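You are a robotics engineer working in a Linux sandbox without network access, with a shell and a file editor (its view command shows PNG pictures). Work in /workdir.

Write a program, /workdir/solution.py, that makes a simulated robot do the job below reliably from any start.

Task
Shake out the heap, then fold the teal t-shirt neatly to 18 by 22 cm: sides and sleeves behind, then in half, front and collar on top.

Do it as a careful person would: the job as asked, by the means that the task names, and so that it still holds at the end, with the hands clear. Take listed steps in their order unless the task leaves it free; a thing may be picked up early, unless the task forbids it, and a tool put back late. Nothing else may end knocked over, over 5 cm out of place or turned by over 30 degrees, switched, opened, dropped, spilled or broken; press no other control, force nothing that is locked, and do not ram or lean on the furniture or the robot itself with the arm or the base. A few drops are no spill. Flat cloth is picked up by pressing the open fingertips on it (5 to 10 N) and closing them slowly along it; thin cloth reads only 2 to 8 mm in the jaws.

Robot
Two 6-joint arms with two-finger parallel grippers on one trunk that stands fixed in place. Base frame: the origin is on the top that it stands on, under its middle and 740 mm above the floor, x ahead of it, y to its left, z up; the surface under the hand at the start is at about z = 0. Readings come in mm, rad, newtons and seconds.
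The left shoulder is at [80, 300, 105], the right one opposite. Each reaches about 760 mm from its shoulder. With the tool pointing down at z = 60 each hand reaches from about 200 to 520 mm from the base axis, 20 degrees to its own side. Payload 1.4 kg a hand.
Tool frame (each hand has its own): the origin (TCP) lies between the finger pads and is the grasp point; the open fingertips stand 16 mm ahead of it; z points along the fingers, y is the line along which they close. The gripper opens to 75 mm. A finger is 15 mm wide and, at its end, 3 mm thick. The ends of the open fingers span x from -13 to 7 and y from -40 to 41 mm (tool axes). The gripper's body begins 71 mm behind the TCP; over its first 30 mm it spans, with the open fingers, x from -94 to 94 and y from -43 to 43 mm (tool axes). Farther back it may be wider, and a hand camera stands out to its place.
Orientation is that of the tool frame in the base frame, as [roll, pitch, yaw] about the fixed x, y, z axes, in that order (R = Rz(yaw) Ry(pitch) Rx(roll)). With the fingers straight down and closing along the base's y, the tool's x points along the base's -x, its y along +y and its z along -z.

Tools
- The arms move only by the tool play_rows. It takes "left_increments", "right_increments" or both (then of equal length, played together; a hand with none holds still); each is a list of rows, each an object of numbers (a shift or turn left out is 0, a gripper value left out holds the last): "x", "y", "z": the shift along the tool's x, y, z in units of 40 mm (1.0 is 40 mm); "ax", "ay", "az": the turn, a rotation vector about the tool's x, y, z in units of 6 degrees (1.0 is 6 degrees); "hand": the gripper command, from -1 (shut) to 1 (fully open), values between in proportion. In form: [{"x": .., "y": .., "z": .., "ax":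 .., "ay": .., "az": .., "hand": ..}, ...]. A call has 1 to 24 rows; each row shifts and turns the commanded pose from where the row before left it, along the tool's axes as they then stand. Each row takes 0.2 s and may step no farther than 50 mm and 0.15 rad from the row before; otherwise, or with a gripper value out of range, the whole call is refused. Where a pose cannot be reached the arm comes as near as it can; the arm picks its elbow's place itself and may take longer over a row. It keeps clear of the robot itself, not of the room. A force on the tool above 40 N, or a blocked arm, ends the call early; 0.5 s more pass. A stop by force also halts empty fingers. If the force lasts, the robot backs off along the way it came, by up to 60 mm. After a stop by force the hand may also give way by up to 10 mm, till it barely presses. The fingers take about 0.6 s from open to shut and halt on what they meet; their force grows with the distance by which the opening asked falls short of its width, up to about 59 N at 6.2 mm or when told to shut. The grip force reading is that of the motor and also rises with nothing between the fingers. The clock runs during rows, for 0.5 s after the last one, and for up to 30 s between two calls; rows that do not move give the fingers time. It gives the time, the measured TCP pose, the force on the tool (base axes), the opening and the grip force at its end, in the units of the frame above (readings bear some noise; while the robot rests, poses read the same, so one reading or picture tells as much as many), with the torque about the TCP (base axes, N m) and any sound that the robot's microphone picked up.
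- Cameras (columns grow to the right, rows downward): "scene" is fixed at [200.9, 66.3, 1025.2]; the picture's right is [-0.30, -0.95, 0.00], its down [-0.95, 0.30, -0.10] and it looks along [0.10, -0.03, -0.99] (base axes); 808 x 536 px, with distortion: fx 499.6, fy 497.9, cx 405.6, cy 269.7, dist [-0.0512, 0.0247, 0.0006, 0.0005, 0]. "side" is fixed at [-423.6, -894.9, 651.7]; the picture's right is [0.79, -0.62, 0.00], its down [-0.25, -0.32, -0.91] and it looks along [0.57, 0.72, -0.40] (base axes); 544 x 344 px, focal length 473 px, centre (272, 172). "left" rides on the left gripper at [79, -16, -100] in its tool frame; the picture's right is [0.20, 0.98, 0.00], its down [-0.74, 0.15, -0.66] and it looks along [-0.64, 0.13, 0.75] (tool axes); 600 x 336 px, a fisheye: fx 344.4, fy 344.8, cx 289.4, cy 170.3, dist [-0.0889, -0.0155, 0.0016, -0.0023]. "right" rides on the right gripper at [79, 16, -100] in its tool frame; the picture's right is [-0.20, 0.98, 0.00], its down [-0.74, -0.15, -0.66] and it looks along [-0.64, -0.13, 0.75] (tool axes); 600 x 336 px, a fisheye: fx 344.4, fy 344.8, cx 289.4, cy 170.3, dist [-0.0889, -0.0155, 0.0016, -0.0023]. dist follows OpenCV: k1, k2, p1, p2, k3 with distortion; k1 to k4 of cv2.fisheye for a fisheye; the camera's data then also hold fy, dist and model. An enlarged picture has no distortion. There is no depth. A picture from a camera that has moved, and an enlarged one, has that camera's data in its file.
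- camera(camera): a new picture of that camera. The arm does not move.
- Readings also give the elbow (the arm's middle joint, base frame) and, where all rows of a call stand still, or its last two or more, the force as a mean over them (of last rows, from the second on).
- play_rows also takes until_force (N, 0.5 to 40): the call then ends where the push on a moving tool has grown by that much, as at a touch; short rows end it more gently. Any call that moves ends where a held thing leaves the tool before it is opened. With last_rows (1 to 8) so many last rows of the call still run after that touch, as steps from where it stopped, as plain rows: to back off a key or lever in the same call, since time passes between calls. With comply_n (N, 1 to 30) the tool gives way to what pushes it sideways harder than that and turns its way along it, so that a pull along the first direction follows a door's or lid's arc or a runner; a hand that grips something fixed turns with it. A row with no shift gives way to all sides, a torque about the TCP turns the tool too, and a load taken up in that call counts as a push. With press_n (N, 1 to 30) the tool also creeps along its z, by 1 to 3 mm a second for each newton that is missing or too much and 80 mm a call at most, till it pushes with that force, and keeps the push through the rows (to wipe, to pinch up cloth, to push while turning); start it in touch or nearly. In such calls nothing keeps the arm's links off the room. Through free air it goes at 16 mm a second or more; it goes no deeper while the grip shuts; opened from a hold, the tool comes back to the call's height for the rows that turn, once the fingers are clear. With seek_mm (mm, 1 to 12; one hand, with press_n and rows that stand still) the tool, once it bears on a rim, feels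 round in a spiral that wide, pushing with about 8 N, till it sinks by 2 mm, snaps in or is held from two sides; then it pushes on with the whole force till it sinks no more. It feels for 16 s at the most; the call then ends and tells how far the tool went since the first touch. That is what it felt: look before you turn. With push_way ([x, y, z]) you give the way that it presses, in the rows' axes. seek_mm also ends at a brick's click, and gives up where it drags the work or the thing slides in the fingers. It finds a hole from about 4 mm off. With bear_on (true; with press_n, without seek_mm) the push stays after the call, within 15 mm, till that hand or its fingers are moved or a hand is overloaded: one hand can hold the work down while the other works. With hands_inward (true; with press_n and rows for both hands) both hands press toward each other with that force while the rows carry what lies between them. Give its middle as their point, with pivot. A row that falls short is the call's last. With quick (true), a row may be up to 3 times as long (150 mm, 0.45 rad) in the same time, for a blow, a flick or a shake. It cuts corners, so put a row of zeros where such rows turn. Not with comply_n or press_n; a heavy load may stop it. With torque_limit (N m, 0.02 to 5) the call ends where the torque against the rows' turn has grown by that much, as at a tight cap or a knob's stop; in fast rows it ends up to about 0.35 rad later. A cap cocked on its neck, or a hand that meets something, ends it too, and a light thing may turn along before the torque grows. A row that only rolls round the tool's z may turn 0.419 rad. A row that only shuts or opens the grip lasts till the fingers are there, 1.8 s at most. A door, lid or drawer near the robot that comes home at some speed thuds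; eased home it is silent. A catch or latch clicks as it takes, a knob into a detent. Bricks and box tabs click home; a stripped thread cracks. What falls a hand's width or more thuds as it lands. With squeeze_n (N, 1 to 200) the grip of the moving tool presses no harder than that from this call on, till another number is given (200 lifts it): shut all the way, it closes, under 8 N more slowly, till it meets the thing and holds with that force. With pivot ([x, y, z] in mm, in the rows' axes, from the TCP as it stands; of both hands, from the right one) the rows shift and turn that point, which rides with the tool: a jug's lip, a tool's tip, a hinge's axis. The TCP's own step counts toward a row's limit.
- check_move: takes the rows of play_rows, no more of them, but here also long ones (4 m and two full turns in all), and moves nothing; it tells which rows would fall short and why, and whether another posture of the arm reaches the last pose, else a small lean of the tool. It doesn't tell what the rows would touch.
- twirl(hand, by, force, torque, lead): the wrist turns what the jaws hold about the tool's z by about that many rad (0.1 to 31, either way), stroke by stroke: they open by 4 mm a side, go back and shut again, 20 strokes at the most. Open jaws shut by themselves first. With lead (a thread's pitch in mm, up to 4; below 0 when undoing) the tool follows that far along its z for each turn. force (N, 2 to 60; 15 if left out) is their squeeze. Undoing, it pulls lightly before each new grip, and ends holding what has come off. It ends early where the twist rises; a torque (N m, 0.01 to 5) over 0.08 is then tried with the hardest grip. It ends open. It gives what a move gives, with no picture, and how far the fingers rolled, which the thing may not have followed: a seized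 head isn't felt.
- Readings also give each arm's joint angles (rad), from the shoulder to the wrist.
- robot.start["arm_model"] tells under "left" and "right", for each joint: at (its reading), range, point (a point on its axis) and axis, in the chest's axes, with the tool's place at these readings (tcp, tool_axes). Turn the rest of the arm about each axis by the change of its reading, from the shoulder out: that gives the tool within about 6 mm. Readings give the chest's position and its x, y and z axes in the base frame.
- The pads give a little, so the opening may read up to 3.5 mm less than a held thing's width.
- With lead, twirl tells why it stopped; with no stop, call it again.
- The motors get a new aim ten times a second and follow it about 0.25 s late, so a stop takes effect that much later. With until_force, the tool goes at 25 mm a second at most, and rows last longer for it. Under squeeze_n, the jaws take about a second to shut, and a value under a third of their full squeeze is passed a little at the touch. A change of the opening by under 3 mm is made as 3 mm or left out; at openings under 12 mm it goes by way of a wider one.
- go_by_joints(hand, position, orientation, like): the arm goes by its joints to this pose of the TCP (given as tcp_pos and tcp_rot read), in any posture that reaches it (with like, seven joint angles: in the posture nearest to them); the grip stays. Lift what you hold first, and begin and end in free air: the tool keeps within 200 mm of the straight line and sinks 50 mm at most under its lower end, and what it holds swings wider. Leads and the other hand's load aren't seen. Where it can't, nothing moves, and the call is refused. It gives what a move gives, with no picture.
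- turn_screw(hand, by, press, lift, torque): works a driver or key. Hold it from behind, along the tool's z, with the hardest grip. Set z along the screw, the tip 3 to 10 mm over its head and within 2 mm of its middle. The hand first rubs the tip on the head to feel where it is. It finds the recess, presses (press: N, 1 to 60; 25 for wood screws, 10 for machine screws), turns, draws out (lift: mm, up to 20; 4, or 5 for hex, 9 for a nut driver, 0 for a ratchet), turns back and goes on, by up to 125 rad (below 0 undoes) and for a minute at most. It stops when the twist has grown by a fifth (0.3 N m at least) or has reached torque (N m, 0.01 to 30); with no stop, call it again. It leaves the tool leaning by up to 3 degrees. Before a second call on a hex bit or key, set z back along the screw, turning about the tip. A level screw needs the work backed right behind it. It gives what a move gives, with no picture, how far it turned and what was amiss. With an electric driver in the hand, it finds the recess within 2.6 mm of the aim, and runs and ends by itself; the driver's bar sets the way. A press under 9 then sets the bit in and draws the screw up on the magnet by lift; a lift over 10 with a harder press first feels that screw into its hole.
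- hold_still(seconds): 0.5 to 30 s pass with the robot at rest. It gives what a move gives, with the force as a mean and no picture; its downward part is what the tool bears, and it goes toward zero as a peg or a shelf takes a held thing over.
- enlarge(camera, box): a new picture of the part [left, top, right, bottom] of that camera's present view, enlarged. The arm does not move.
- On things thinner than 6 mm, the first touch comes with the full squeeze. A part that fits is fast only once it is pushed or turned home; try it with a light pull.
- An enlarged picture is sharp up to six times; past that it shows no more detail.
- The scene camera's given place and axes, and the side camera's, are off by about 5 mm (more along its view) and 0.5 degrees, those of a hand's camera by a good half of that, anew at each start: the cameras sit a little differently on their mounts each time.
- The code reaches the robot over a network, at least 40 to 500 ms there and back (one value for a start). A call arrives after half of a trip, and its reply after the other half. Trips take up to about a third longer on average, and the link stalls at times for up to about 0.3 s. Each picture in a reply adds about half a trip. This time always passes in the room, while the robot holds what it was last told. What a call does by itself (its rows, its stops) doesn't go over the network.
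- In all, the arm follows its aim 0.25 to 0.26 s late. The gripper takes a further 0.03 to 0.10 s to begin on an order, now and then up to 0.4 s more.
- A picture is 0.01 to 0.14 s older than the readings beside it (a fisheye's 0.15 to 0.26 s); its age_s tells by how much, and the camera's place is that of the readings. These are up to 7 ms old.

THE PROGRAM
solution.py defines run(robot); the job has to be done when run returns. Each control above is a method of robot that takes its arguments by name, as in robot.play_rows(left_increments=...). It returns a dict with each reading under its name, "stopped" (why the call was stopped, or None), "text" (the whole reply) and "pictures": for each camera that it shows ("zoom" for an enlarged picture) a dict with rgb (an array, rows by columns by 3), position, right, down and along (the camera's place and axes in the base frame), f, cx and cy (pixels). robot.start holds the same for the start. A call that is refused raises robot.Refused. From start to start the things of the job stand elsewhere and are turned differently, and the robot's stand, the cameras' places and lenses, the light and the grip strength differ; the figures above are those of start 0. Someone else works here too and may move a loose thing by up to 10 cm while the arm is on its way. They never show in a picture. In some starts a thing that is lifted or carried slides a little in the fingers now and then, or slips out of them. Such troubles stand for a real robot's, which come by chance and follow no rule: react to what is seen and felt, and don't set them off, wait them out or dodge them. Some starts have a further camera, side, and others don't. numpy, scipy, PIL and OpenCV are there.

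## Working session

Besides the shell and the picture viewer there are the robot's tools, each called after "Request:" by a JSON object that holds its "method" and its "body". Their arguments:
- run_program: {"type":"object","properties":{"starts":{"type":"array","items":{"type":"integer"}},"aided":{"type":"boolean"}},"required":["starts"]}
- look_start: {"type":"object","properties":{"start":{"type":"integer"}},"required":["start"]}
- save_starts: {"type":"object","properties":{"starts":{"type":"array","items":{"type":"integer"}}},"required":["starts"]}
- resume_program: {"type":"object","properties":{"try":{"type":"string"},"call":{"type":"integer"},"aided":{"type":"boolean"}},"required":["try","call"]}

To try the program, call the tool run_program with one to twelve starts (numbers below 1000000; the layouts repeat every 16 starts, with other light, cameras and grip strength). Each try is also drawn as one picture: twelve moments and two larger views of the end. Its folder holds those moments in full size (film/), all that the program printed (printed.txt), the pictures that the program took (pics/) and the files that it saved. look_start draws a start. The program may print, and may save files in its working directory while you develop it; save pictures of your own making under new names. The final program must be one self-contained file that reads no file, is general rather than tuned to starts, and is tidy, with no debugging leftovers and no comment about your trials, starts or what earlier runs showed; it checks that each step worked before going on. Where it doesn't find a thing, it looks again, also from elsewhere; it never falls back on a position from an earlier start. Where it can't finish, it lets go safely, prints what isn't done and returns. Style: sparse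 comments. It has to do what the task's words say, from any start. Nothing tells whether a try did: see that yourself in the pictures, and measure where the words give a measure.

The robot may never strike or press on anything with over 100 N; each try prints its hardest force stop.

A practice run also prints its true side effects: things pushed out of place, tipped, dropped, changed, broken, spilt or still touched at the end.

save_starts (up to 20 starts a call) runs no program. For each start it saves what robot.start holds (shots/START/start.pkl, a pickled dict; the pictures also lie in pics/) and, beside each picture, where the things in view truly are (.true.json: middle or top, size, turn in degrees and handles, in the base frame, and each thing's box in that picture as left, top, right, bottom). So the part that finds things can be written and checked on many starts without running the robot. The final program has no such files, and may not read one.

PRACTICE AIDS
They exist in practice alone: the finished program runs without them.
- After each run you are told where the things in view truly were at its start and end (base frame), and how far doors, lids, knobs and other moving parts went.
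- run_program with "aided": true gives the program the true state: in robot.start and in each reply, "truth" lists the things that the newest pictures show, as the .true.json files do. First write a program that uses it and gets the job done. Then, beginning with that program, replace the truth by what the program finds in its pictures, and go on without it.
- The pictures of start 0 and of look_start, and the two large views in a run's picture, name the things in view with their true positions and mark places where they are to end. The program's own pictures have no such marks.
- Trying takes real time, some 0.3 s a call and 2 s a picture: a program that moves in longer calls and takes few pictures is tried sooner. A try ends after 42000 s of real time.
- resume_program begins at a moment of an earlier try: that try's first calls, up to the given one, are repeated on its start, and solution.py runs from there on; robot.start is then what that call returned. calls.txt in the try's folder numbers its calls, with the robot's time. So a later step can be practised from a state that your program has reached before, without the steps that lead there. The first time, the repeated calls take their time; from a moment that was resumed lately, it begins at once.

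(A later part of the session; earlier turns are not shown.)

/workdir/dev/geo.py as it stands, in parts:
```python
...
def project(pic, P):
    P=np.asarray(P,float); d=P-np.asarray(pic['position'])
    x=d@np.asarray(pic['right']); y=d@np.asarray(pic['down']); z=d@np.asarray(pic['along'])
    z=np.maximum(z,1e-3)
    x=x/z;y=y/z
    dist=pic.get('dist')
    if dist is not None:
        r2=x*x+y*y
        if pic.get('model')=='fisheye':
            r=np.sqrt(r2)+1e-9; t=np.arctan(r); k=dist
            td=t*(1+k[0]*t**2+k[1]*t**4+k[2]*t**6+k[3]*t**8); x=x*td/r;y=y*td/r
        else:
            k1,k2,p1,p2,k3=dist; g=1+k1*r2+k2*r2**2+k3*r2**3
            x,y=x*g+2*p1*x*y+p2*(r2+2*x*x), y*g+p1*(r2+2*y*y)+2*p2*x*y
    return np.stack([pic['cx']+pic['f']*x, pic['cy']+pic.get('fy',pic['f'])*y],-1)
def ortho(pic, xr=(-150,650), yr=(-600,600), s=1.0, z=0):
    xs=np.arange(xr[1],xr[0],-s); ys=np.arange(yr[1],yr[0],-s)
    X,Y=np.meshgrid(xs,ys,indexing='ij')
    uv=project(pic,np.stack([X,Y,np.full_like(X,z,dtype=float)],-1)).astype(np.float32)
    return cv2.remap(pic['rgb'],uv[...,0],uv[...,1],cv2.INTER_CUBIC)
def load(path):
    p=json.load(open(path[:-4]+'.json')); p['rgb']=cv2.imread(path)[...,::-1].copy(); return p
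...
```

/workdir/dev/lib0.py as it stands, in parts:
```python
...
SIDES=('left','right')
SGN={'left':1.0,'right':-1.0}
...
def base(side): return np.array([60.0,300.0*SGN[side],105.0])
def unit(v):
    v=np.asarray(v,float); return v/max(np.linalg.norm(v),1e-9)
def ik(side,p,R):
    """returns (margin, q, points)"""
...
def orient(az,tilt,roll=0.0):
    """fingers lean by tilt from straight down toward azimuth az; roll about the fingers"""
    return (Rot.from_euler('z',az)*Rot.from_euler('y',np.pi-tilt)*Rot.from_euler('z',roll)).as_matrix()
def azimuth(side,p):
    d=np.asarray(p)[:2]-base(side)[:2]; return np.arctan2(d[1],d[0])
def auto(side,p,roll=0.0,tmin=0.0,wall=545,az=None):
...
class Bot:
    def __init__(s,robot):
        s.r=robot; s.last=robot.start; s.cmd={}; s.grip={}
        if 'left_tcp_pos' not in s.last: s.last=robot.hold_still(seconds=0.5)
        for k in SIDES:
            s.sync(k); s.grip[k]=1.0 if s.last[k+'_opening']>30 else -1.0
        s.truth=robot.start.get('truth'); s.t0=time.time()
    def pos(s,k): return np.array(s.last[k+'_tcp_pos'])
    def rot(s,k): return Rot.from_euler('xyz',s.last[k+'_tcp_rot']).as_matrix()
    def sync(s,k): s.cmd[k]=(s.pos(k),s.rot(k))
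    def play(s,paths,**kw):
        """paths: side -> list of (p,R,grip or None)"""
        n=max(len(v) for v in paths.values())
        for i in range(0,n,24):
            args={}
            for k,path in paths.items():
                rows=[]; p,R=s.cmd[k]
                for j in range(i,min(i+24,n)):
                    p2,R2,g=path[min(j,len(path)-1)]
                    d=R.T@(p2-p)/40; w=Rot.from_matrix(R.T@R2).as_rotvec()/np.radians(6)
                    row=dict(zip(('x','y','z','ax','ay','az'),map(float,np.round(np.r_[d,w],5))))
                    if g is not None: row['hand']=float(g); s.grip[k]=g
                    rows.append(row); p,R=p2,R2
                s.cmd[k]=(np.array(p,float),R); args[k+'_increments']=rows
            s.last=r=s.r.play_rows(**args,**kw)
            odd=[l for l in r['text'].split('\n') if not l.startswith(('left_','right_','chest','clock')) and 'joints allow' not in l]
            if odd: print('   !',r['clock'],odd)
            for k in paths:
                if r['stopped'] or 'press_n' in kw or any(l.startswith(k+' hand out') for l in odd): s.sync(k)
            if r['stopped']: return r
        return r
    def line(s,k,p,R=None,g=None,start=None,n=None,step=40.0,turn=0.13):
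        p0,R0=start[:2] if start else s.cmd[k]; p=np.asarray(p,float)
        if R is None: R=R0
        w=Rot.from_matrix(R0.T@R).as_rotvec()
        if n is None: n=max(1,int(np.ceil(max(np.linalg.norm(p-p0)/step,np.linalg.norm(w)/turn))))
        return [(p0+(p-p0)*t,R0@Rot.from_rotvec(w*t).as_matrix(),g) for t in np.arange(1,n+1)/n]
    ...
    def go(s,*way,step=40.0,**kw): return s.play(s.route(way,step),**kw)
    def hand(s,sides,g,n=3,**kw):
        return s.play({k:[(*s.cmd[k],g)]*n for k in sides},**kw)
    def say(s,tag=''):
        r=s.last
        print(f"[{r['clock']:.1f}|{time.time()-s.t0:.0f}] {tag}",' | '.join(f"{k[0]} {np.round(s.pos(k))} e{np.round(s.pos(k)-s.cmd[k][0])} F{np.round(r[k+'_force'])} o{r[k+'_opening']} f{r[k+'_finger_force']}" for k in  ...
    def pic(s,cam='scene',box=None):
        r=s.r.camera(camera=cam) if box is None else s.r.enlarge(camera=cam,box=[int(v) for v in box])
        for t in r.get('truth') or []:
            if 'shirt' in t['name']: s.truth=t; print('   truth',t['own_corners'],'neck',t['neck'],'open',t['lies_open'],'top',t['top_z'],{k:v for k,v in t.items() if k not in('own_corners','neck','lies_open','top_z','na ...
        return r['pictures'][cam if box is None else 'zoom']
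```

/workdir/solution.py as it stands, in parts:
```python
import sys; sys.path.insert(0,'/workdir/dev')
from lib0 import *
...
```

```bash
cd /workdir; ls runs/004_start0/pics; cat runs/004_start0/calls.txt; cat > dev/mont.py <<'EOF'
import sys,cv2,numpy as np,os
def mont(files,out,cols=4,w=480):
    ims=[]
    for f in files:
        im=cv2.imread(f) if isinstance(f,str) else f
        s=w/im.shape[1]; im=cv2.resize(im,(w,int(im.shape[0]*s)),interpolation=cv2.INTER_AREA if s<1 else cv2.INTER_CUBIC)
        if isinstance(f,str): cv2.putText(im,f.replace('runs/','').replace('/workdir/','').replace('pics/','')[:-4],(4,14),0,0.45,(0,0,255),1)
        ims.append(im)
    rows=[]
    for i in range(0,len(ims),cols):
        r=ims[i:i+cols]; h=max(x.shape[0] for x in r)
        r=[np.pad(x,((0,h-x.shape[0]),(0,0),(0,0))) for x in r]; r+=[r[0]*0]*(cols-len(r)); rows.append(np.hstack(r))
    cv2.imwrite(out,np.vstack(rows))
if __name__=='__main__': mont(sys.argv[4:],sys.argv[1],int(sys.argv[2]),int(sys.argv[3]))
EOF
python3 dev/mont.py dev/m.png 4 460 $(for s in 0 2 6 14; do ls runs/004_start$s/pics/*.png | grep -v 000_ | sed -n '1p;4,6p'; done)
```

```text
000_left.json
000_left.png
000_right.json
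000_right.png
000_scene.json
000_scene.png
000_side.json
000_side.png
006_scene.json
006_scene.png
007_side.json
007_side.png
009_side.json
009_side.png
012_side.json
012_side.png
016_scene.json
016_scene.png
017_side.json
017_side.png
1 2.4 s play_rows
2 4.4 s play_rows
3 7.7 s play_rows
4 12.3 s play_rows
5 12.7 s camera
6 13.2 s camera
7 15.9 s play_rows
8 16.2 s camera
9 18.2 s hold_still
10 18.6 s camera
11 24.4 s play_rows
12 26.0 s play_rows
13 26.4 s camera
14 26.8 s camera
```

View /workdir/dev/m.png

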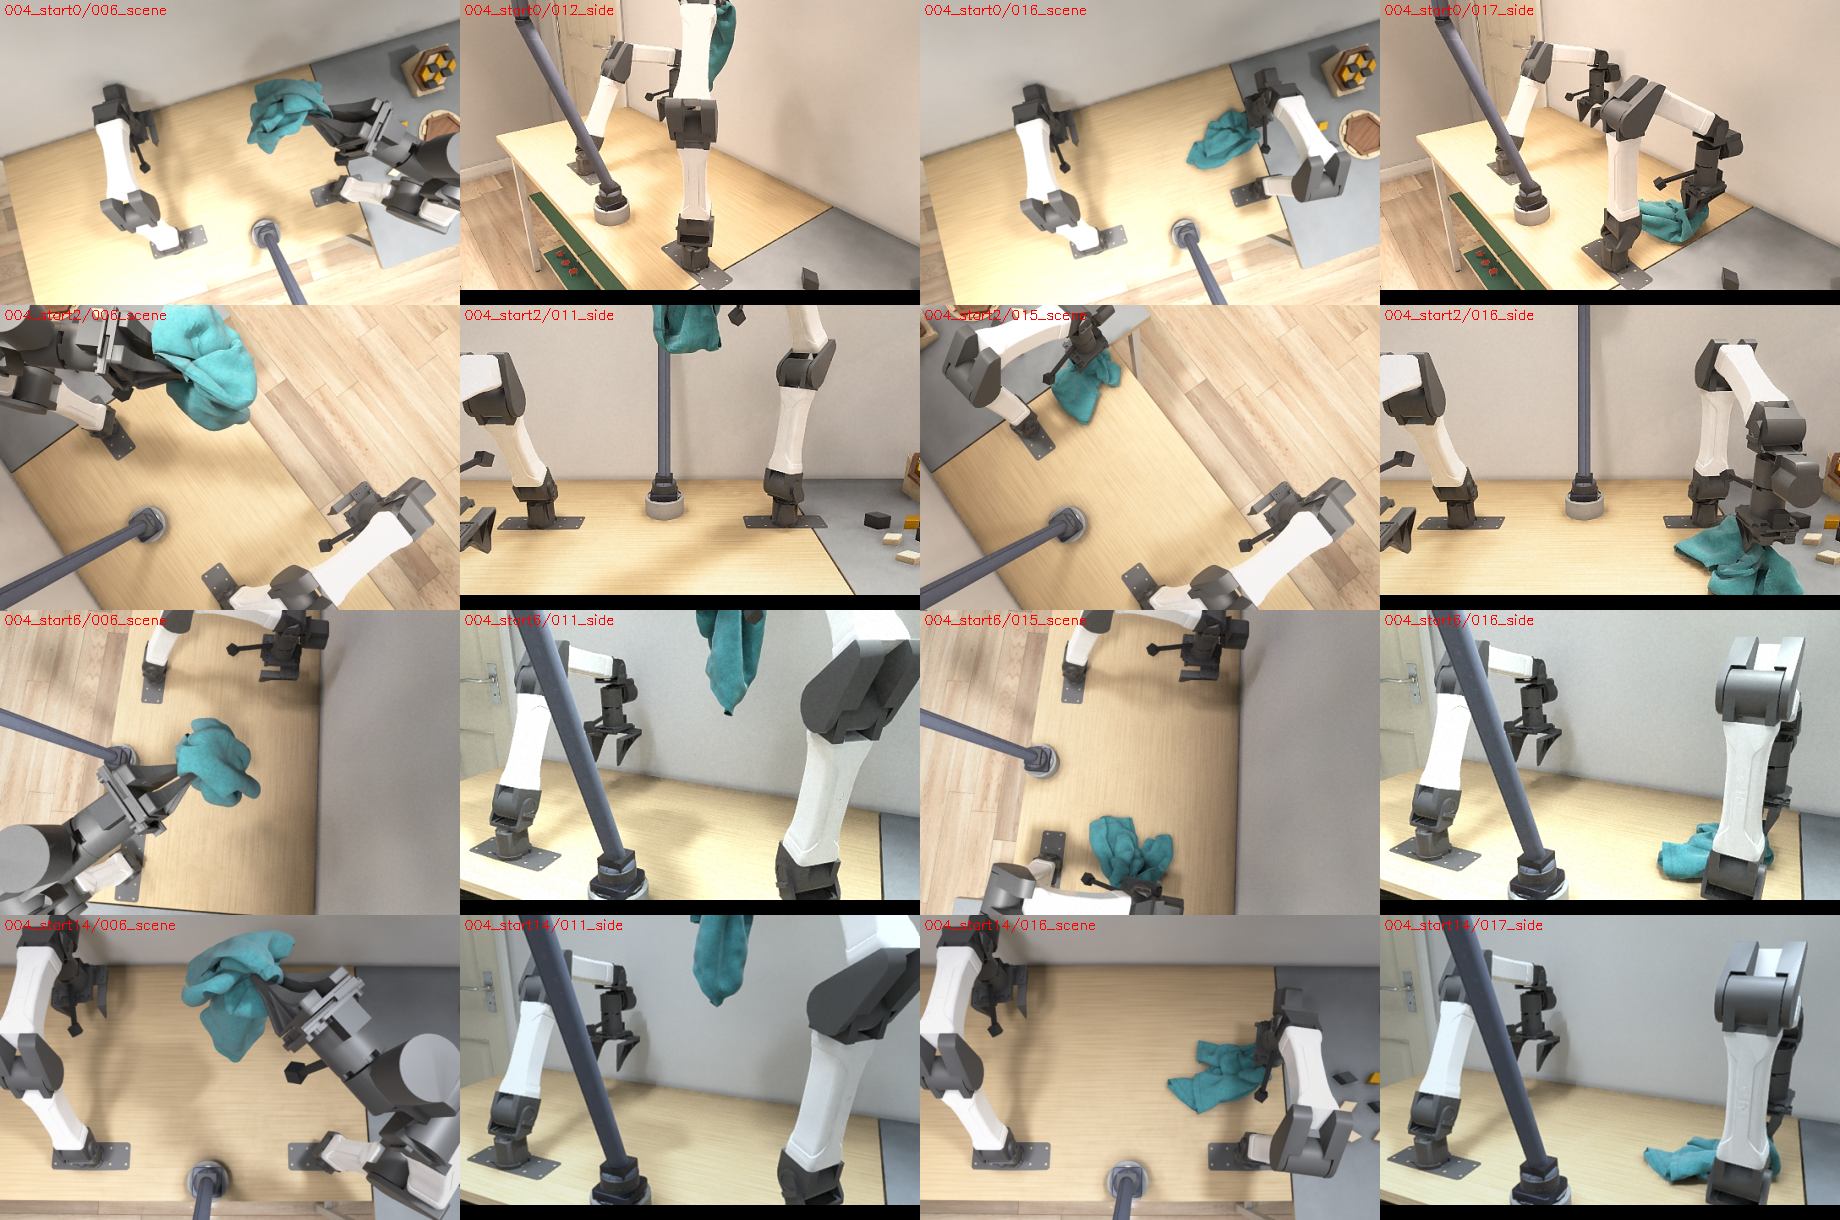

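```bash
cd /workdir/dev; python3 -c "
from lib0 import *
import lib0
def feas(p,roll=0):
    a=azimuth('right',p); ok=[]
    for t in np.arange(-0.6,2.6,0.05):
        m,q,pt=ik('right',p,orient(a,t,roll))
        if m>0.08: ok.append(np.degrees(t))
    return '%4d..%-4d'%(min(ok),max(ok)) if ok else '    --    '
rs=(100,150,200,250,300,350,400,450,500,550,600,650,700)
print('   ',*['%-10d'%r for r in rs])
for z in (10,50,100,150,200,250,300,350,400,450,500,550,600,650,700):
  print('%3d'%z,*[feas(np.array([60+r,-300,z])) for r in rs])
"
python3 -c "
from geo import *
p=load('../runs/003_start0/pics/001_zoom.png'); o=ortho(p,(0,350),(-300,50),1.0,z=25).astype(float)
m=(o[...,1]-o[...,0])/(o[...,1]+o[...,0]+1)>0.12; print(m.sum(), m.sum()/0.19)
"
```

```text
    100        150        200        250        300        350        400        450        500        550        600        650        700       
 10  -34..34    -34..42    -34..45    -34..51    -25..60    -17..74     -8..77      0..80     11..85     22..88     34..94     45..103    60..114 
 50  -34..40    -34..48    -31..57    -25..60    -17..65    -11..77     -5..83      2..85     14..88     25..94     37..97     48..105    60..114 
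100  -17..45    -20..54    -17..65    -14..71     -8..77     -2..85      2..91      8..91     20..94     31..100    40..103    51..108    65..120 
150   14..48      2..63      0..74      0..85      2..85      5..94      8..97     17..100    25..100    37..103    45..108    57..114    68..123 
200   31..48     20..71     14..80     11..97     11..97     14..108    17..105    22..105    34..108    42..108    51..114    63..120    74..128 
250   45..48     34..74     25..88     22..108    22..108    22..114    28..114    34..114    42..114    51..117    60..120    68..126    83..140 
300     --       42..74     37..100    34..120    34..126    34..123    37..120    42..120    51..120    60..123    68..126    77..131    88..143 
350     --       54..74     48..134    45..134    42..131    42..128    45..126    54..126    60..126    68..128    74..131    85..140   100..140 
400     --       63..74     57..146    54..143    51..140    54..134    57..134    63..134    68..134    77..134    85..140    94..146   114..134 
450     --       71..146    65..146    63..146    63..146    65..143    68..140    74..140    80..140    85..143    94..146   105..146      --    
500     --      134..146    74..146    74..146    77..146    77..146    80..146    85..146    91..146    97..146   105..146   123..140      --    
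550     --      134..146    88..146    88..146    88..146    88..146    91..146    97..146   100..146   108..146   120..146      --         --    
600     --      134..146   100..146   100..146   100..146   100..146   103..146   108..146   114..146   123..146      --         --         --    
650     --      134..146   111..146   111..146   111..146   114..146   117..146   120..146   128..146      --         --         --         --    
700     --      134..146   123..146   123..146   123..146   126..146   131..146   140..146      --         --         --         --         --    
25997 136826.31578947368
```

```bash
cd /workdir; cat > dev/lib1.py <<'EOF'
import os, pickle
from lib0 import *
from geo import project, ortho
XR,YR,S=(-60,640),(-560,560),1.0
OTHER={'left':'right','right':'left'}
TIP=np.array([-3.0,0,16.0])
def to_xy(rc): 
    rc=np.asarray(rc,float); return np.stack([XR[1]-rc[...,0]*S,YR[1]-rc[...,1]*S],-1)
def to_rc(p):
    p=np.asarray(p,float); return np.stack([(XR[1]-p[...,0])/S,(YR[1]-p[...,1])/S],-1)
def teal(im):
    o=cv2.GaussianBlur(im.astype(np.float32),(0,0),1.0)
    return ((o[...,1]-o[...,0])/(o[...,1]+o[...,0]+20)>0.13)
def biggest(m):
    m=cv2.morphologyEx(m.astype(np.uint8),cv2.MORPH_OPEN,np.ones((3,3),np.uint8))
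    n,l,st,_=cv2.connectedComponentsWithStats(m)
    keep=[i for i in range(1,n) if st[i,4]>400]
    return np.isin(l,keep)
HAND=np.array([[94,43,-71],[94,-43,-71],[-94,43,-71],[-94,-43,-71],[79,0,-120],[-115,0,-166],[-115,0,-200]],float)
def down_pose(side,tip,close,wall=545):
    """tool orientation with the fingers closing along the angle close"""
    best=None
    for dc in (0,0.25,-0.25,0.5,-0.5):
      for az in (close+dc-np.pi/2,close+dc+np.pi/2):
        for t in np.radians([0,5,10,15,20,25,30,35,-5,-10,-15,-20,-25,-30,-35]):
            R=orient(az,t); p=np.asarray(tip,float)-R@TIP
            m,q,pt=ik(side,p,R); m=min(m,ik(side,p+[0,0,60],R)[0])
            pts=HAND[:5]@R.T+p; motor=pt['W']-pt['x0']*55
            m=min(m,(wall-max(pts[:,0].max(),motor[0]+35))/100+0.05,(np.hypot(pts[:,0],pts[:,1]).min()-55)/100+0.05,
                  (np.hypot(*(pts[:,:2]-base(side)[:2]).T).min()-65)/100+0.05)
            cost=abs(t)+0.15*abs(q[5])+2*abs(dc)+20*max(0,0.12-m)
            if best is None or cost<best[0]: best=(cost,R,m,q)
    if best[2]<0.03: print('poor pose',side,np.round(tip),best[2])
    return best[1]
class Dev(Bot):
    n=0
    def look(s,tag,z=5,zoom=False,side=False):
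        p=s.pic('scene'); rec={'scene':p,'truth':s.truth,'read':{k:v for k,v in s.last.items() if k!='pictures'}}
        o=ortho(p,XR,YR,S,z); m=biggest(teal(o))
        if zoom and m.any():
            pts=to_xy(np.argwhere(m)[::50]); uv=project(p,np.c_[pts,np.full(len(pts),z)])
            lo=np.maximum(uv.min(0)-8,0); hi=np.minimum(uv.max(0)+8,[808,536])
            rec['zoom']=s.r.enlarge(camera='scene',box=[int(v) for v in (*lo,*hi)])['pictures']['zoom']
        if side and 'side' in s.r.start['pictures']: rec['side']=s.r.camera(camera='side')['pictures']['side']
        s.n+=1; name=f'v{s.n:02d}_{tag}'
        pickle.dump(rec,open(name+'.pkl','wb'))
        im=ortho(rec.get('zoom',p),XR,YR,S,z); im=np.where(im.sum(2,keepdims=True)>0,im,o).astype(np.uint8)
        if isinstance(s.truth,dict):
            for i,q in enumerate(s.truth['own_corners']+[s.truth['neck']]):
                c=np.array(p['position']); q=np.array(q); q=c+(q-c)*(z-c[2])/(q[2]-c[2])
                r_,c_=to_rc(q[:2]).astype(int); cv2.circle(im,(c_,r_),5,(255,0,0),1); cv2.putText(im,['H','H','S','S','N'][i],(c_+5,r_),0,0.6,(255,0,0),2)
        cv2.imwrite(name+'.jpg',im[...,::-1])
        return m
    def park_way(s,k):
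        p=np.array([290,400*SGN[k],170.0]); return (p,auto(k,p))
    def air(s,k,p,g=None,**kw):
        p=np.array(p,float); return (p,auto(k,p,**kw),g)
    def pinch(s,targets,width=50,press=8,hover=90):
        """targets: side -> (xy, closing angle)"""
        g=width/37.5-1; w1={};w2={};w3={}
        for k,(xy,c) in targets.items():
            R=down_pose(k,[*xy,0],c); p=np.array([*xy,0])-R@TIP
            w1[k]=(p+[0,0,hover],R,g); w2[k]=(p+[0,0,15],R); w3[k]=(p+[0,0,-press],R)
        s.go(w1,w2,step=45)
        s.say('hover')
        paths={k:s.line(k,*w3[k],n=2) for k in targets}
        for k in paths: paths[k]+=[(*w3[k],g)]
        s.play(paths); s.say('pressed')
        s.play({k:[(*s.cmd[k],v) for v in np.linspace(g,-1,5)[1:]] for k in targets}); s.say('pinched')
def start_no(): return int(os.getcwd().split('start')[-1].split('_')[0])
def corner_of(m):
    c=max(cv2.findContours(m.astype(np.uint8),cv2.RETR_EXTERNAL,cv2.CHAIN_APPROX_NONE)[0],key=len)[:,0,::-1]
    f=cv2.GaussianBlur(m.astype(np.float32),(0,0),18); v=f[c[:,0],c[:,1]]
    i=np.argmin(v); tip=to_xy(c[i]); pts=to_xy(np.argwhere(m)); near=pts[np.hypot(*(pts-tip).T)<45]
    return tip,unit(near.mean(0)-tip)
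def tail_of(m,hand):
    pts=to_xy(np.argwhere(m)); d=np.hypot(*(pts-hand).T)
    d[(pts[:,1]-hand[1])*np.sign(hand[1])>0]=0
    tip=pts[d>d.max()-3].mean(0); near=pts[np.hypot(*(pts-tip).T)<45]
    return tip,unit(near.mean(0)-tip)
def ang(v): return np.arctan2(v[1],v[0])
EOF
cat > solution.py <<'EOF'
import sys; sys.path.insert(0,'/workdir/dev')
from lib1 import *
def shake(b,sides,n=2,amp=90):
    paths={}
    for k in sides:
        q,R=b.cmd[k]; paths[k]=[(q+[0,0,-amp],R,None),(q,R,None)]*n
    b.play(paths,quick=True)
def run(robot):
    b=Dev(robot); no=start_no()
    b.go({k:b.park_way(k) for k in SIDES})
    m=b.look('heap'); tip,inw=corner_of(m)
    k='left' if tip[1]>0 else 'right'
    b.pinch({k:(tip+inw*22,ang(inw)+np.pi/2)},width=60)
    held=None
    for cyc in range(3):
        sg=SGN[k]; o=OTHER[k]; p=b.cmd[k][0]
        w1={k:b.air(k,[max(p[0],200),p[1],140])}; w2={k:b.air(k,[270,-40*sg,330])}; w3={k:b.air(k,[270,-110*sg,570])}
        if held:
            w1[o]=b.air(o,[300,-380*sg,220]); w2[o]=b.air(o,[300,-330*sg,280],1.0); w3[o]=b.air(o,[290,-420*sg,250])
        b.go(w1,w2,w3,step=48); b.say('up')
        shake(b,[k]); b.say('shaken'); b.look(f'hang{cyc}',side=True)
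        b.go(*[{k:b.air(k,[x,y*sg,z])} for x,y,z in ((270,-140,500),(280,0,410),(290,140,300),(310,280,190),(330,420,110))],step=48); b.say('dragged')
        m=b.look(f'drag{cyc}',zoom=True)
        tip,inw=tail_of(m,b.pos(k)[:2]); L=np.linalg.norm(np.r_[tip,0]-b.pos(k)); print('length',L,tip)
        b.pinch({o:(tip+inw*22,ang(inw)+np.pi/2)},width=60)
        held=True; k=o
        if L>500 and cyc>0: break
    D=min(L-20,540)/2
    ws=[]
    p={s_:b.cmd[s_][0] for s_ in SIDES}; mid=(p['left'][1]+p['right'][1])/2
    ws.append({s_:b.air(s_,[290,mid*0.5+SGN[s_]*(D-30),150]) for s_ in SIDES})
    ws.append({s_:b.air(s_,[300,SGN[s_]*(D-10),300]) for s_ in SIDES})
    ws.append({s_:b.air(s_,[300,SGN[s_]*D,460]) for s_ in SIDES})
    b.go(*ws,step=48); b.say('diag')
    shake(b,SIDES); b.look('diaghang',side=True)
    b.go(*[{s_:b.air(s_,[x,SGN[s_]*D,z]) for s_ in SIDES} for x,z in ((235,390),(250,320),(340,210),(420,110),(470,50))],step=48); b.say('laid')
    b.look('diag',zoom=True)
    C=np.array(b.truth['own_corners']); d={s_:np.linalg.norm(C-b.pos(s_),axis=1) for s_ in SIDES}
    has={s_:int(np.argmin(d[s_])) for s_ in SIDES}; print('has',has,{s_:np.round(d[s_]) for s_ in SIDES})
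    pair=(2,3) if no%3 else (0,1)
    keep=min(SIDES,key=lambda s_:d[s_][list(pair)].min()); free=OTHER[keep]
    tgt=pair[1] if d[keep][pair[0]]<d[keep][pair[1]] else pair[0]
    b.hand([free],1.0,1); b.go({free:b.air(free,[400,SGN[free]*(D+40),150])})
    m=b.look('released',zoom=True)
    C=np.array(b.truth['own_corners']); tip=C[tgt][:2]; pts=to_xy(np.argwhere(m)); inw=unit(pts[np.hypot(*(pts-tip).T)<45].mean(0)-tip)
    b.pinch({free:(tip+inw*20,ang(inw)+np.pi/2)},width=50)
    D=215 if pair[0] else 125
    p=b.cmd[free][0]
    ws=[{free:b.air(free,[max(p[0],220),p[1],130]),keep:b.air(keep,[400,SGN[keep]*230,150])}]
    ws.append({s_:b.air(s_,[300,SGN[s_]*(D-10),320]) for s_ in SIDES})
    ws.append({s_:b.air(s_,[300,SGN[s_]*D,520]) for s_ in SIDES})
    b.go(*ws,step=48); b.say('pair')
    shake(b,SIDES,3); b.look('pairhang',side=True)
    x0=215 if pair[0] else 170
    b.go(*[{s_:b.air(s_,[x,SGN[s_]*D,z]) for s_ in SIDES} for x,z in ((x0+30,470),(x0,390),(280,270),(390,140),(470,60),(490,35))],step=48); b.say('laid')
    b.hand(SIDES,0.3,1)
    b.go({s_:b.air(s_,[450,SGN[s_]*(D+40),130],1.0) for s_ in SIDES},{s_:b.park_way(s_) for s_ in SIDES},step=48); b.say('parked')
    b.look('flat',zoom=True,side=True)
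    for i in range(3):
        robot.hold_still(seconds=1); b.last=robot.hold_still(seconds=0.5); b.say('rest')
EOF
cat > dev/fake.py <<'EOF'
"""kinematic stand-in: catches coding errors and unreachable rows before a slow run"""
import sys,os,pickle,runpy,numpy as np,tempfile,json
sys.path.insert(0,'/workdir/dev')
from lib0 import ik,Rot
class Fake:
    class Refused(Exception): pass
    def __init__(s,no):
        s.start=pickle.load(open(f'/workdir/shots/{no}/start.pkl','rb')); s.tr=json.load(open(f'/workdir/shots/{no}/pics/000_scene.true.json'))['things']; s.start['truth']=s.tr
        s.p={k:np.array(s.start[k+'_tcp_pos']) for k in('left','right')}; s.R={k:Rot.from_euler('xyz',s.start[k+'_tcp_rot']).as_matrix() for k in s.p}; s.t=0; s.g={k:75 for k in s.p}
    def reply(s):
        r={'stopped':None,'text':'clock','clock':s.t,'pictures':{},'truth':s.tr}
        for k in s.p: r.update({k+'_tcp_pos':list(s.p[k]),k+'_tcp_rot':list(Rot.from_matrix(s.R[k]).as_euler('xyz')),k+'_force':[0,0,0],k+'_opening':s.g[k],k+'_finger_force':0})
        return r
    def play_rows(s,quick=False,**kw):
        for k in s.p:
            rows=kw.get(k+'_increments')
            if not rows: continue
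            assert len(rows)<=24; n=len(rows)
            for row in rows:
                d=np.array([row.get(a,0) for a in 'xyz'])*40; w=np.radians(6)*np.array([row.get(a,0) for a in('ax','ay','az')])
                f=3 if quick else 1
                assert np.linalg.norm(d)<=50*f and np.linalg.norm(w)<=0.15*f,(d,w); assert abs(row.get('hand',0))<=1
                s.p[k]=s.p[k]+s.R[k]@d; s.R[k]=s.R[k]@Rot.from_rotvec(w).as_matrix()
                if 'hand' in row: s.g[k]=max(4,(row['hand']+1)*37.5)
                m,q,pt=ik(k,s.p[k],s.R[k])
                if m<0: print('   FAKE unreachable',k,np.round(s.p[k]),np.round(q,2),round(m,2))
        s.t+=0.2*n+0.7; return s.reply()
    def hold_still(s,seconds): s.t+=seconds; return s.reply()
    def camera(s,camera): r=s.reply(); r['pictures'][camera]=s.start['pictures'][camera]; s.t+=.3; return r
    def enlarge(s,camera,box): r=s.reply(); r['pictures']['zoom']=s.start['pictures'][camera]; s.t+=.3; return r
if __name__=='__main__':
    for no in map(int,sys.argv[1:]):
        d=f'/tmp/fake/x_start{no}'; os.makedirs(d,exist_ok=True); os.chdir(d)
        runpy.run_path('/workdir/solution.py')['run'](Fake(no%16))
EOF
python3 dev/fake.py 3 2>&1 | grep -v truth | cut -c1-170
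```

```text
[5.5|0] hover l [290. 400. 170.] e[-0. -0. -0.] F[0 0 0] o75 f0 | r [ 159. -165.   31.] e[ 0. -0. -0.] F[0 0 0] o60.0 f0
[6.8|0] pressed l [290. 400. 170.] e[-0. -0. -0.] F[0 0 0] o75 f0 | r [ 159. -165.    8.] e[-0. -0. -0.] F[0 0 0] o60.0 f0
[8.3|0] pinched l [290. 400. 170.] e[-0. -0. -0.] F[0 0 0] o75 f0 | r [ 159. -165.    8.] e[-0. -0. -0.] F[0 0 0] o4 f0
[12.8|0] up l [290. 400. 170.] e[-0. -0. -0.] F[0 0 0] o75 f0 | r [270. 110. 570.] e[ 0.  0. -0.] F[0 0 0] o4 f0
[14.3|0] shaken l [290. 400. 170.] e[-0. -0. -0.] F[0 0 0] o75 f0 | r [270. 110. 570.] e[ 0.  0. -0.] F[0 0 0] o4 f0
[20.2|0] dragged l [290. 400. 170.] e[-0. -0. -0.] F[0 0 0] o75 f0 | r [ 330. -420.  110.] e[ 0. -0.  0.] F[0 0 0] o4 f0
length 456.2665228197218 [183.83529412  -2.01176471]
[25.1|0] hover l [183. -21.  31.] e[ 0.  0. -0.] F[0 0 0] o60.0 f0 | r [ 330. -420.  110.] e[ 0. -0.  0.] F[0 0 0] o4 f0
[26.4|0] pressed l [183. -21.   8.] e[ 0.  0. -0.] F[0 0 0] o60.0 f0 | r [ 330. -420.  110.] e[ 0. -0.  0.] F[0 0 0] o4 f0
[27.9|0] pinched l [183. -21.   8.] e[ 0.  0. -0.] F[0 0 0] o4 f0 | r [ 330. -420.  110.] e[ 0. -0.  0.] F[0 0 0] o4 f0
[32.2|1] up l [ 270. -110.  570.] e[ 0. -0. -0.] F[0 0 0] o4 f0 | r [ 290. -420.  250.] e[0. 0. 0.] F[0 0 0] o75.0 f0
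[33.7|1] shaken l [ 270. -110.  570.] e[ 0. -0. -0.] F[0 0 0] o4 f0 | r [ 290. -420.  250.] e[0. 0. 0.] F[0 0 0] o75.0 f0
[39.6|1] dragged l [330. 420. 110.] e[-0.  0.  0.] F[0 0 0] o4 f0 | r [ 290. -420.  250.] e[0. 0. 0.] F[0 0 0] o75.0 f0
length 639.501515137522 [ 152.92857143 -184.57142857]
[44.1|1] hover l [330. 420. 110.] e[-0.  0.  0.] F[0 0 0] o4 f0 | r [ 159. -165.   31.] e[-0. -0.  0.] F[0 0 0] o60.0 f0
[45.4|1] pressed l [330. 420. 110.] e[-0.  0.  0.] F[0 0 0] o4 f0 | r [ 159. -165.    8.] e[-0. -0.  0.] F[0 0 0] o60.0 f0
[46.9|1] pinched l [330. 420. 110.] e[-0.  0.  0.] F[0 0 0] o4 f0 | r [ 159. -165.    8.] e[-0. -0.  0.] F[0 0 0] o4 f0
[51.0|1] diag l [300. 270. 460.] e[ 0. -0.  0.] F[0 0 0] o4 f0 | r [ 300. -270.  460.] e[-0.  0.  0.] F[0 0 0] o4 f0
[56.8|1] laid l [470. 270.  50.] e[-0.  0.  0.] F[0 0 0] o4 f0 | r [ 470. -270.   50.] e[0. 0. 0.] F[0 0 0] o4 f0
has {'left': 2, 'right': 3} {'left': array([514., 458., 419., 500.]), 'right': array([350., 361., 402., 280.])}
[63.7|1] hover l [181. -88.  31.] e[ 0.  0. -0.] F[0 0 0] o50.0 f0 | r [ 470. -270.   50.] e[0. 0. 0.] F[0 0 0] o4 f0
[65.0|1] pressed l [181. -88.   8.] e[ 0.  0. -0.] F[0 0 0] o50.0 f0 | r [ 470. -270.   50.] e[0. 0. 0.] F[0 0 0] o4 f0
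[66.5|1] pinched l [181. -88.   8.] e[ 0.  0. -0.] F[0 0 0] o4 f0 | r [ 470. -270.   50.] e[0. 0. 0.] F[0 0 0] o4 f0
[70.4|1] pair l [300. 125. 520.] e[ 0. -0.  0.] F[0 0 0] o4 f0 | r [ 300. -125.  520.] e[-0.  0. -0.] F[0 0 0] o4 f0
[77.4|1] laid l [490. 125.  35.] e[0. 0. 0.] F[0 0 0] o4 f0 | r [ 490. -125.   35.] e[ 0. -0. -0.] F[0 0 0] o4 f0
[80.8|1] parked l [290. 400. 170.] e[0. 0. 0.] F[0 0 0] o75.0 f0 | r [ 290. -400.  170.] e[ 0. -0.  0.] F[0 0 0] o75.0 f0
[83.2|1] rest l [290. 400. 170.] e[0. 0. 0.] F[0 0 0] o75.0 f0 | r [ 290. -400.  170.] e[ 0. -0.  0.] F[0 0 0] o75.0 f0
[84.7|1] rest l [290. 400. 170.] e[0. 0. 0.] F[0 0 0] o75.0 f0 | r [ 290. -400.  170.] e[ 0. -0.  0.] F[0 0 0] o75.0 f0
[86.2|1] rest l [290. 400. 170.] e[0. 0. 0.] F[0 0 0] o75.0 f0 | r [ 290. -400.  170.] e[ 0. -0.  0.] F[0 0 0] o75.0 f0
```

Request:
{"method": "run_program", "body": {"starts": [0,2,3,4,5,6,7,8,10,11,14,15], "aided": true}}

```text
start 0: the program ran to its end; ended at 144 s after 65 calls; force stops 0; side effects: none; picture: runs/005_start0/film.png
truly, at the start (base frame, mm): teal t-shirt middle [184.0, -113.0, 32.0], its own corners (two of the hem, then the upper outer ends) [[152.0, -132.0, 2.0], [178.0, -78.0, 1.0], [181.0, -18.0, 1.0], [213.0, -169.0, 1.0]], the middle of its top edge [205.0, -95.0, 61.0], 19% lying open; black diamond middle [210.0, -517.0, 17.0], turned -106.0 degrees; beige diamond middle [135.0, -517.0, 8.0], turned -68.0 degrees; gold diamond middle [210.0, -602.0, 13.0], turned -64.0 degrees; black diamond middle [135.0, -602.0, 17.0], turned -111.0 degrees; beige diamond middle [60.0, -517.0, 8.0], turned -94.0 degrees
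truly, at the end (base frame, mm): teal t-shirt middle [394.0, 62.0, 14.0], its own corners (two of the hem, then the upper outer ends) [[444.0, -140.0, 18.0], [470.0, 140.0, 39.0], [251.0, 167.0, 5.0], [424.0, 94.0, 23.0]], the middle of its top edge [290.0, 148.0, 37.0], 40% lying open; black diamond middle [210.0, -517.0, 17.0], turned -106.0 degrees; beige diamond middle [135.0, -517.0, 8.0], turned -68.0 degrees; gold diamond middle [210.0, -602.0, 13.0], turned -64.0 degrees; black diamond middle [135.0, -602.0, 17.0], turned -111.0 degrees; beige diamond middle [60.0, -517.0, 8.0], turned -94.0 degrees; beige diamond middle [60.0, -602.0, 8.0], turned -70.0 degrees
. -200.   99.] e[0. 0. 0.] F[-3. -0. -1.] o4.2 f58.3
   truth [[401.0, -196.0, 96.0], [319.0, -59.0, 14.0], [419.0, 203.0, 96.0], [343.0, -108.0, 1.0]] neck [370.0, 125.0, 6.0] open 0.4 top 111.0 {}
has {'left': 2, 'right': 0} {'left': array([395., 292.,  11., 332.]), 'right': array([ 29., 198., 403., 160.])}
   ! 102.0 ['stops so far: 1']
   ! 103.3 ['stops so far: 1']
   truth [[401.0, -196.0, 96.0], [319.0, -59.0, 15.0], [427.0, 239.0, 4.0], [343.0, -108.0, 1.0]] neck [370.0, 125.0, 6.0] open 0.42 top 112.0 {}
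   ! 107.1 ['stops so far: 1']
[107.1|2888] hover l [334. -61.  29.] e[ 1. -1. -1.] F[ 4. -4.  2.] o49.8 f0.1 | r [ 430. -200.   99.] e[0. 0. 0.] F[-2. -0.  0.] o4.2 f59.3
   ! 108.5 ['stops so far: 1']
[108.5|2943] pressed l [334. -61.  23.] e[ 0. -1. 16.] F[ 2. -3.  8.] o49.8 f0.0 | r [ 430. -200.   99.] e[0. 0. 0.] F[-2. -0. -1.] o4.2 f58.5
   ! 115.6 ['stops so far: 1']
[115.6|3170] pinched l [334. -62.  23.] e[ 1. -2. 16.] F[-0.  0.  7.] o5.0 f15.4 | r [ 430. -199.   99.] e[0. 0. 0.] F[-1. -0. -0.] o4.2 f59.1
   ! 120.4 ['stops so far: 1']
[120.4|3265] pair l [302. 122. 514.] e[ 2. -3. -6.] F[ 2. -1.  5.] o4.6 f11.1 | r [ 301. -122.  511.] e[ 1.  3. -9.] F[ 0. -0. -4.] o4.2 f59.1
   ! 123.0 ['stops so far: 1']
   truth [[285.0, -115.0, 491.0], [301.0, 125.0, 501.0], [382.0, 153.0, 196.0], [308.0, 84.0, 455.0]] neck [278.0, 130.0, 318.0] open 0.13 top 554.0 {}
   ! 128.8 ['the left forearm leant on something, up to 19 N', 'stops so far: 2', 'stopped in row 19 (left hand): the arm was blocked (forearm on something outside); the commanded pose is now the measured one']
[128.8|3453] laid l [459. 119.  80.] e[0. 0. 0.] F[ 2. -1.  0.] o4.4 f10.9 | r [ 459. -122.   72.] e[0. 0. 0.] F[-4. -2. -2.] o4.0 f58.7
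   ! 130.3 ['stops so far: 2']
   ! 132.7 ['stops so far: 2']
[132.7|3507] parked l [294. 401. 170.] e[ 4.  1. -0.] F[ 1. -0.  0.] o75.0 f0.1 | r [ 294. -399.  174.] e[4. 1. 4.] F[2. 1. 1.] o75.0 f0.1
   truth [[444.0, -140.0, 18.0], [470.0, 140.0, 39.0], [251.0, 167.0, 5.0], [424.0, 94.0, 23.0]] neck [290.0, 148.0, 37.0] open 0.4 top 65.0 {}
[137.5|3527] rest l [294. 402. 170.] e[ 4.  2. -0.] F[0. 0. 0.] o75.0 f0.1 | r [ 294. -399.  174.] e[4. 1. 4.] F[ 1. -1.  1.] o75.0 f0.1
[140.7|3537] rest l [293. 402. 170.] e[ 3.  2. -0.] F[ 1.  1. -0.] o75.0 f0.0 | r [ 294. -399.  174.] e[4. 1. 4.] F[ 1. -1.  1.] o75.0 f0.0
[143.8|3547] rest l [293. 402. 170.] e[ 3.  2. -0.] F[1. 1. 0.] o75.0 f0.0 | r [ 294. -400.  174.] e[4. 0. 4.] F[1. 0. 1.] o75.0 f0.1

start 2: the program crashed; ended at 33 s after 15 calls; force stops 0; side effects: tee is still touched; picture: runs/005_start2/film.png
truly, at the start (base frame, mm): teal t-shirt middle [167.0, 102.0, 32.0], its own corners (two of the hem, then the upper outer ends) [[201.0, 117.0, 2.0], [168.0, 66.0, 1.0], [158.0, 7.0, 1.0], [144.0, 161.0, 1.0]], the middle of its top edge [144.0, 86.0, 61.0], 19% lying open; beige diamond middle [240.0, 517.0, 8.0], turned 86.0 degrees; beige diamond middle [165.0, 517.0, 8.0], turned 112.0 degrees; beige diamond middle [240.0, 602.0, 8.0], turned 110.0 degrees; black diamond middle [90.0, 517.0, 17.0], turned 74.0 degrees; black diamond middle [165.0, 602.0, 17.0], turned 69.0 degrees; gold diamond middle [90.0, 602.0, 13.0], turned 116.0 degrees
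truly, at the end (base frame, mm): teal t-shirt middle [376.0, 422.0, 64.0], its own corners (two of the hem, then the upper outer ends) [[348.0, 415.0, 59.0], [347.0, 433.0, 2.0], [449.0, 463.0, 7.0], [356.0, 296.0, 2.0]], the middle of its top edge [420.0, 457.0, 132.0], 15% lying open; beige diamond middle [240.0, 517.0, 8.0], turned 86.0 degrees; beige diamond middle [165.0, 517.0, 8.0], turned 112.0 degrees; beige diamond middle [240.0, 602.0, 8.0], turned 110.0 degrees; black diamond middle [165.0, 602.0, 17.0], turned 69.0 degrees; black diamond middle [90.0, 517.0, 17.0], turned 74.0 degrees; gold diamond middle [90.0, 602.0, 13.0], turned 116.0 degrees
 neck [144.0, 86.0, 61.0] open 0.19 top 97.0 {}
[6.9|41] hover l [221. 151.  34.] e[ 1. -1.  3.] F[-1. -1.  2.] o60.0 f0.0 | r [ 291. -400.  168.] e[ 1. -0. -2.] F[ 1. -0.  0.] o75.0 f0.1
[8.1|110] pressed l [220. 151.  20.] e[-1. -1. 12.] F[-3.  1. 13.] o59.7 f0.0 | r [ 291. -401.  168.] e[ 1. -1. -2.] F[ 1. -0.  0.] o75.0 f0.0
[14.9|644] pinched l [222. 149.  19.] e[ 2. -3. 11.] F[-2.  0. 12.] o7.8 f15.6 | r [ 290. -401.  168.] e[ 0. -1. -2.] F[ 1. -0.  0.] o75.0 f0.1
[21.5|1022] up l [ 272. -109.  564.] e[ 2.  1. -6.] F[-1.  3. -5.] o6.6 f9.2 | r [ 290. -400.  168.] e[ 0. -0. -2.] F[ 2. -1. -0.] o75.0 f0.0
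[23.2|1118] shaken l [ 272. -111.  570.] e[ 2. -1.  0.] F[-2.  2. -2.] o6.6 f9.2 | r [ 290. -400.  168.] e[ 0. -0. -2.] F[ 1. -0.  0.] o75.0 f0.0
   truth [[273.0, -149.0, 571.0], [300.0, -123.0, 464.0], [301.0, -191.0, 618.0], [263.0, -181.0, 456.0]] neck [249.0, -87.0, 647.0] open 0.12 top 655.0 {}
[29.0|1364] dragged l [327. 418. 109.] e[-3. -2. -1.] F[-4. -2. -2.] o6.2 f7.3 | r [ 290. -400.  168.] e[ 0. -0. -2.] F[ 1. -0. -0.] o75.0 f0.1
   truth [[348.0, 415.0, 59.0], [347.0, 433.0, 2.0], [449.0, 463.0, 8.0], [356.0, 296.0, 2.0]] neck [419.0, 457.0, 132.0] open 0.15 top 171.0 {}
length 166.53944107057274 [347.95555556 293.91111111]
poor pose right [351. 316.   0.] -0.3435898321216026
   ! 32.9 ['right hand out of reach, approached as far as the arm can: row 14 (row 14: joint 4 at its end (1 is at the shoulder); short by 30.0 mm and 0.035 rad)']
[32.9|1539] hover l [327. 418. 109.] e[-3. -2. -1.] F[-1. -1. -2.] o6.2 f7.1 | r [362. 214. 136.] e[0. 0. 0.] F[-2. -3. -2.] o60.0 f0.1
Traceback (most recent call last):
  File "solution.py", line 25, in run
    b.pinch({o:(tip+inw*22,ang(inw)+np.pi/2)},width=60)
    ~~~~~~~^^^^^^^^^^^^^^^^^^^^^^^^^^^^^^^^^^^^^^^^^^^^
  File "/workdir/dev/lib1.py", line 68, in pinch
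    s.play(paths); s.say('pressed')
    ~~~~~~^^^^^^^
  File "/workdir/dev/lib0.py", line 65, in play
    s.last=r=s.r.play_rows(**args,**kw)
             ~~~~~~~~~~~~~^^^^^^^^^^^^^
Refused: row 1 steps farther than a row can; nothing moved

start 3: the program crashed; ended at 28 s after 14 calls; force stops 0; side effects: tee is still touched; picture: runs/005_start3/film.png
truly, at the start (base frame, mm): teal t-shirt middle [181.0, -108.0, 32.0], its own corners (two of the hem, then the upper outer ends) [[152.0, -131.0, 2.0], [171.0, -74.0, 1.0], [165.0, -13.0, 1.0], [218.0, -159.0, 1.0]], the middle of its top edge [200.0, -87.0, 61.0], 19% lying open; black diamond middle [210.0, -517.0, 17.0], turned -106.0 degrees; beige diamond middle [135.0, -517.0, 8.0], turned -68.0 degrees; gold diamond middle [210.0, -602.0, 13.0], turned -64.0 degrees; black diamond middle [135.0, -602.0, 17.0], turned -111.0 degrees; beige diamond middle [60.0, -517.0, 8.0], turned -94.0 degrees
truly, at the end (base frame, mm): teal t-shirt middle [373.0, -425.0, 64.0], its own corners (two of the hem, then the upper outer ends) [[341.0, -433.0, 69.0], [390.0, -297.0, 7.0], [445.0, -455.0, 25.0], [364.0, -380.0, 1.0]], the middle of its top edge [400.0, -449.0, 152.0], 16% lying open; black diamond middle [210.0, -517.0, 17.0], turned -106.0 degrees; beige diamond middle [135.0, -517.0, 8.0], turned -68.0 degrees; gold diamond middle [210.0, -602.0, 13.0], turned -64.0 degrees; black diamond middle [135.0, -602.0, 17.0], turned -111.0 degrees; beige diamond middle [60.0, -517.0, 8.0], turned -94.0 degrees; beige diamond middle [60.0, -602.0, 8.0], turned -70.0 degrees
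1.0], [218.0, -159.0, 1.0]] neck [200.0, -87.0, 61.0] open 0.19 top 97.0 {}
[6.0|39] hover l [293. 400. 170.] e[ 3.  0. -0.] F[ 1. -0.  0.] o74.9 f0.1 | r [ 161. -165.   36.] e[2. 1. 4.] F[0. 0. 3.] o60.1 f0.0
[7.4|135] pressed l [293. 400. 170.] e[ 3.  0. -0.] F[ 1. -0.  0.] o74.9 f0.0 | r [ 160. -166.   22.] e[ 1. -0. 14.] F[-1. -0. 14.] o60.1 f0.0
[9.9|405] pinched l [293. 400. 170.] e[ 3.  0. -0.] F[1. 1. 0.] o74.9 f0.0 | r [ 154. -166.   22.] e[-5. -0. 14.] F[ 0.  2. 15.] o7.6 f44.9
[14.6|735] up l [293. 400. 170.] e[ 3.  0. -0.] F[1. 1. 2.] o74.9 f0.0 | r [272. 106. 562.] e[ 2. -4. -8.] F[-1. -3. -6.] o6.9 f41.3
[16.5|847] shaken l [292. 400. 170.] e[ 2.  0. -0.] F[2. 1. 0.] o74.9 f0.1 | r [271. 110. 566.] e[ 1. -0. -4.] F[ 0. -1. -2.] o6.9 f41.0
   truth [[284.0, 140.0, 590.0], [242.0, 187.0, 456.0], [295.0, 166.0, 618.0], [359.0, 160.0, 502.0]] neck [235.0, 61.0, 633.0] open 0.13 top 664.0 {}
[23.0|1236] dragged l [292. 400. 169.] e[ 2.  0. -1.] F[ 1. -0.  1.] o74.9 f0.0 | r [ 326. -416.  108.] e[-4.  4. -2.] F[-2.  1. -1.] o5.9 f36.8
   truth [[340.0, -433.0, 69.0], [390.0, -297.0, 7.0], [444.0, -455.0, 24.0], [364.0, -379.0, 1.0]] neck [400.0, -449.0, 152.0] open 0.16 top 162.0 {}
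length 196.41444066055834 [ 436.25 -295.  ]
poor pose left [ 424. -313.    0.] -0.3977561390936435
   ! 27.7 ['left hand out of reach, approached as far as the arm can: row 14 (row 14: joint 6 at its end (1 is at the shoulder); short by 17.0 mm and 0.035 rad)']
[27.7|1457] hover l [ 403. -164.  118.] e[0. 0. 0.] F[-2.  2. -0.] o60.1 f0.1 | r [ 326. -417.  108.] e[-4.  3. -2.] F[-2.  0. -1.] o5.9 f36.9
Traceback (most recent call last):
  File "solution.py", line 25, in run
    b.pinch({o:(tip+inw*22,ang(inw)+np.pi/2)},width=60)
    ~~~~~~~^^^^^^^^^^^^^^^^^^^^^^^^^^^^^^^^^^^^^^^^^^^^
  File "/workdir/dev/lib1.py", line 68, in pinch
    s.play(paths); s.say('pressed')
    ~~~~~~^^^^^^^
  File "/workdir/dev/lib0.py", line 65, in play
    s.last=r=s.r.play_rows(**args,**kw)
             ~~~~~~~~~~~~~^^^^^^^^^^^^^
Refused: row 1 steps farther than a row can; nothing moved

start 4: the program crashed; ended at 26 s after 14 calls; force stops 0; side effects: tee is still touched; picture: runs/005_start4/film.png
truly, at the start (base frame, mm): teal t-shirt middle [280.0, -130.0, 32.0], its own corners (two of the hem, then the upper outer ends) [[256.0, -158.0, 2.0], [264.0, -99.0, 1.0], [247.0, -41.0, 1.0], [327.0, -174.0, 1.0]], the middle of its top edge [294.0, -106.0, 61.0], 19% lying open; black diamond middle [260.0, -567.0, 17.0], turned -106.0 degrees; beige diamond middle [185.0, -567.0, 8.0], turned -68.0 degrees; gold diamond middle [260.0, -652.0, 13.0], turned -64.0 degrees; beige diamond middle [110.0, -567.0, 8.0], turned -94.0 degrees; black diamond middle [185.0, -652.0, 17.0], turned -111.0 degrees
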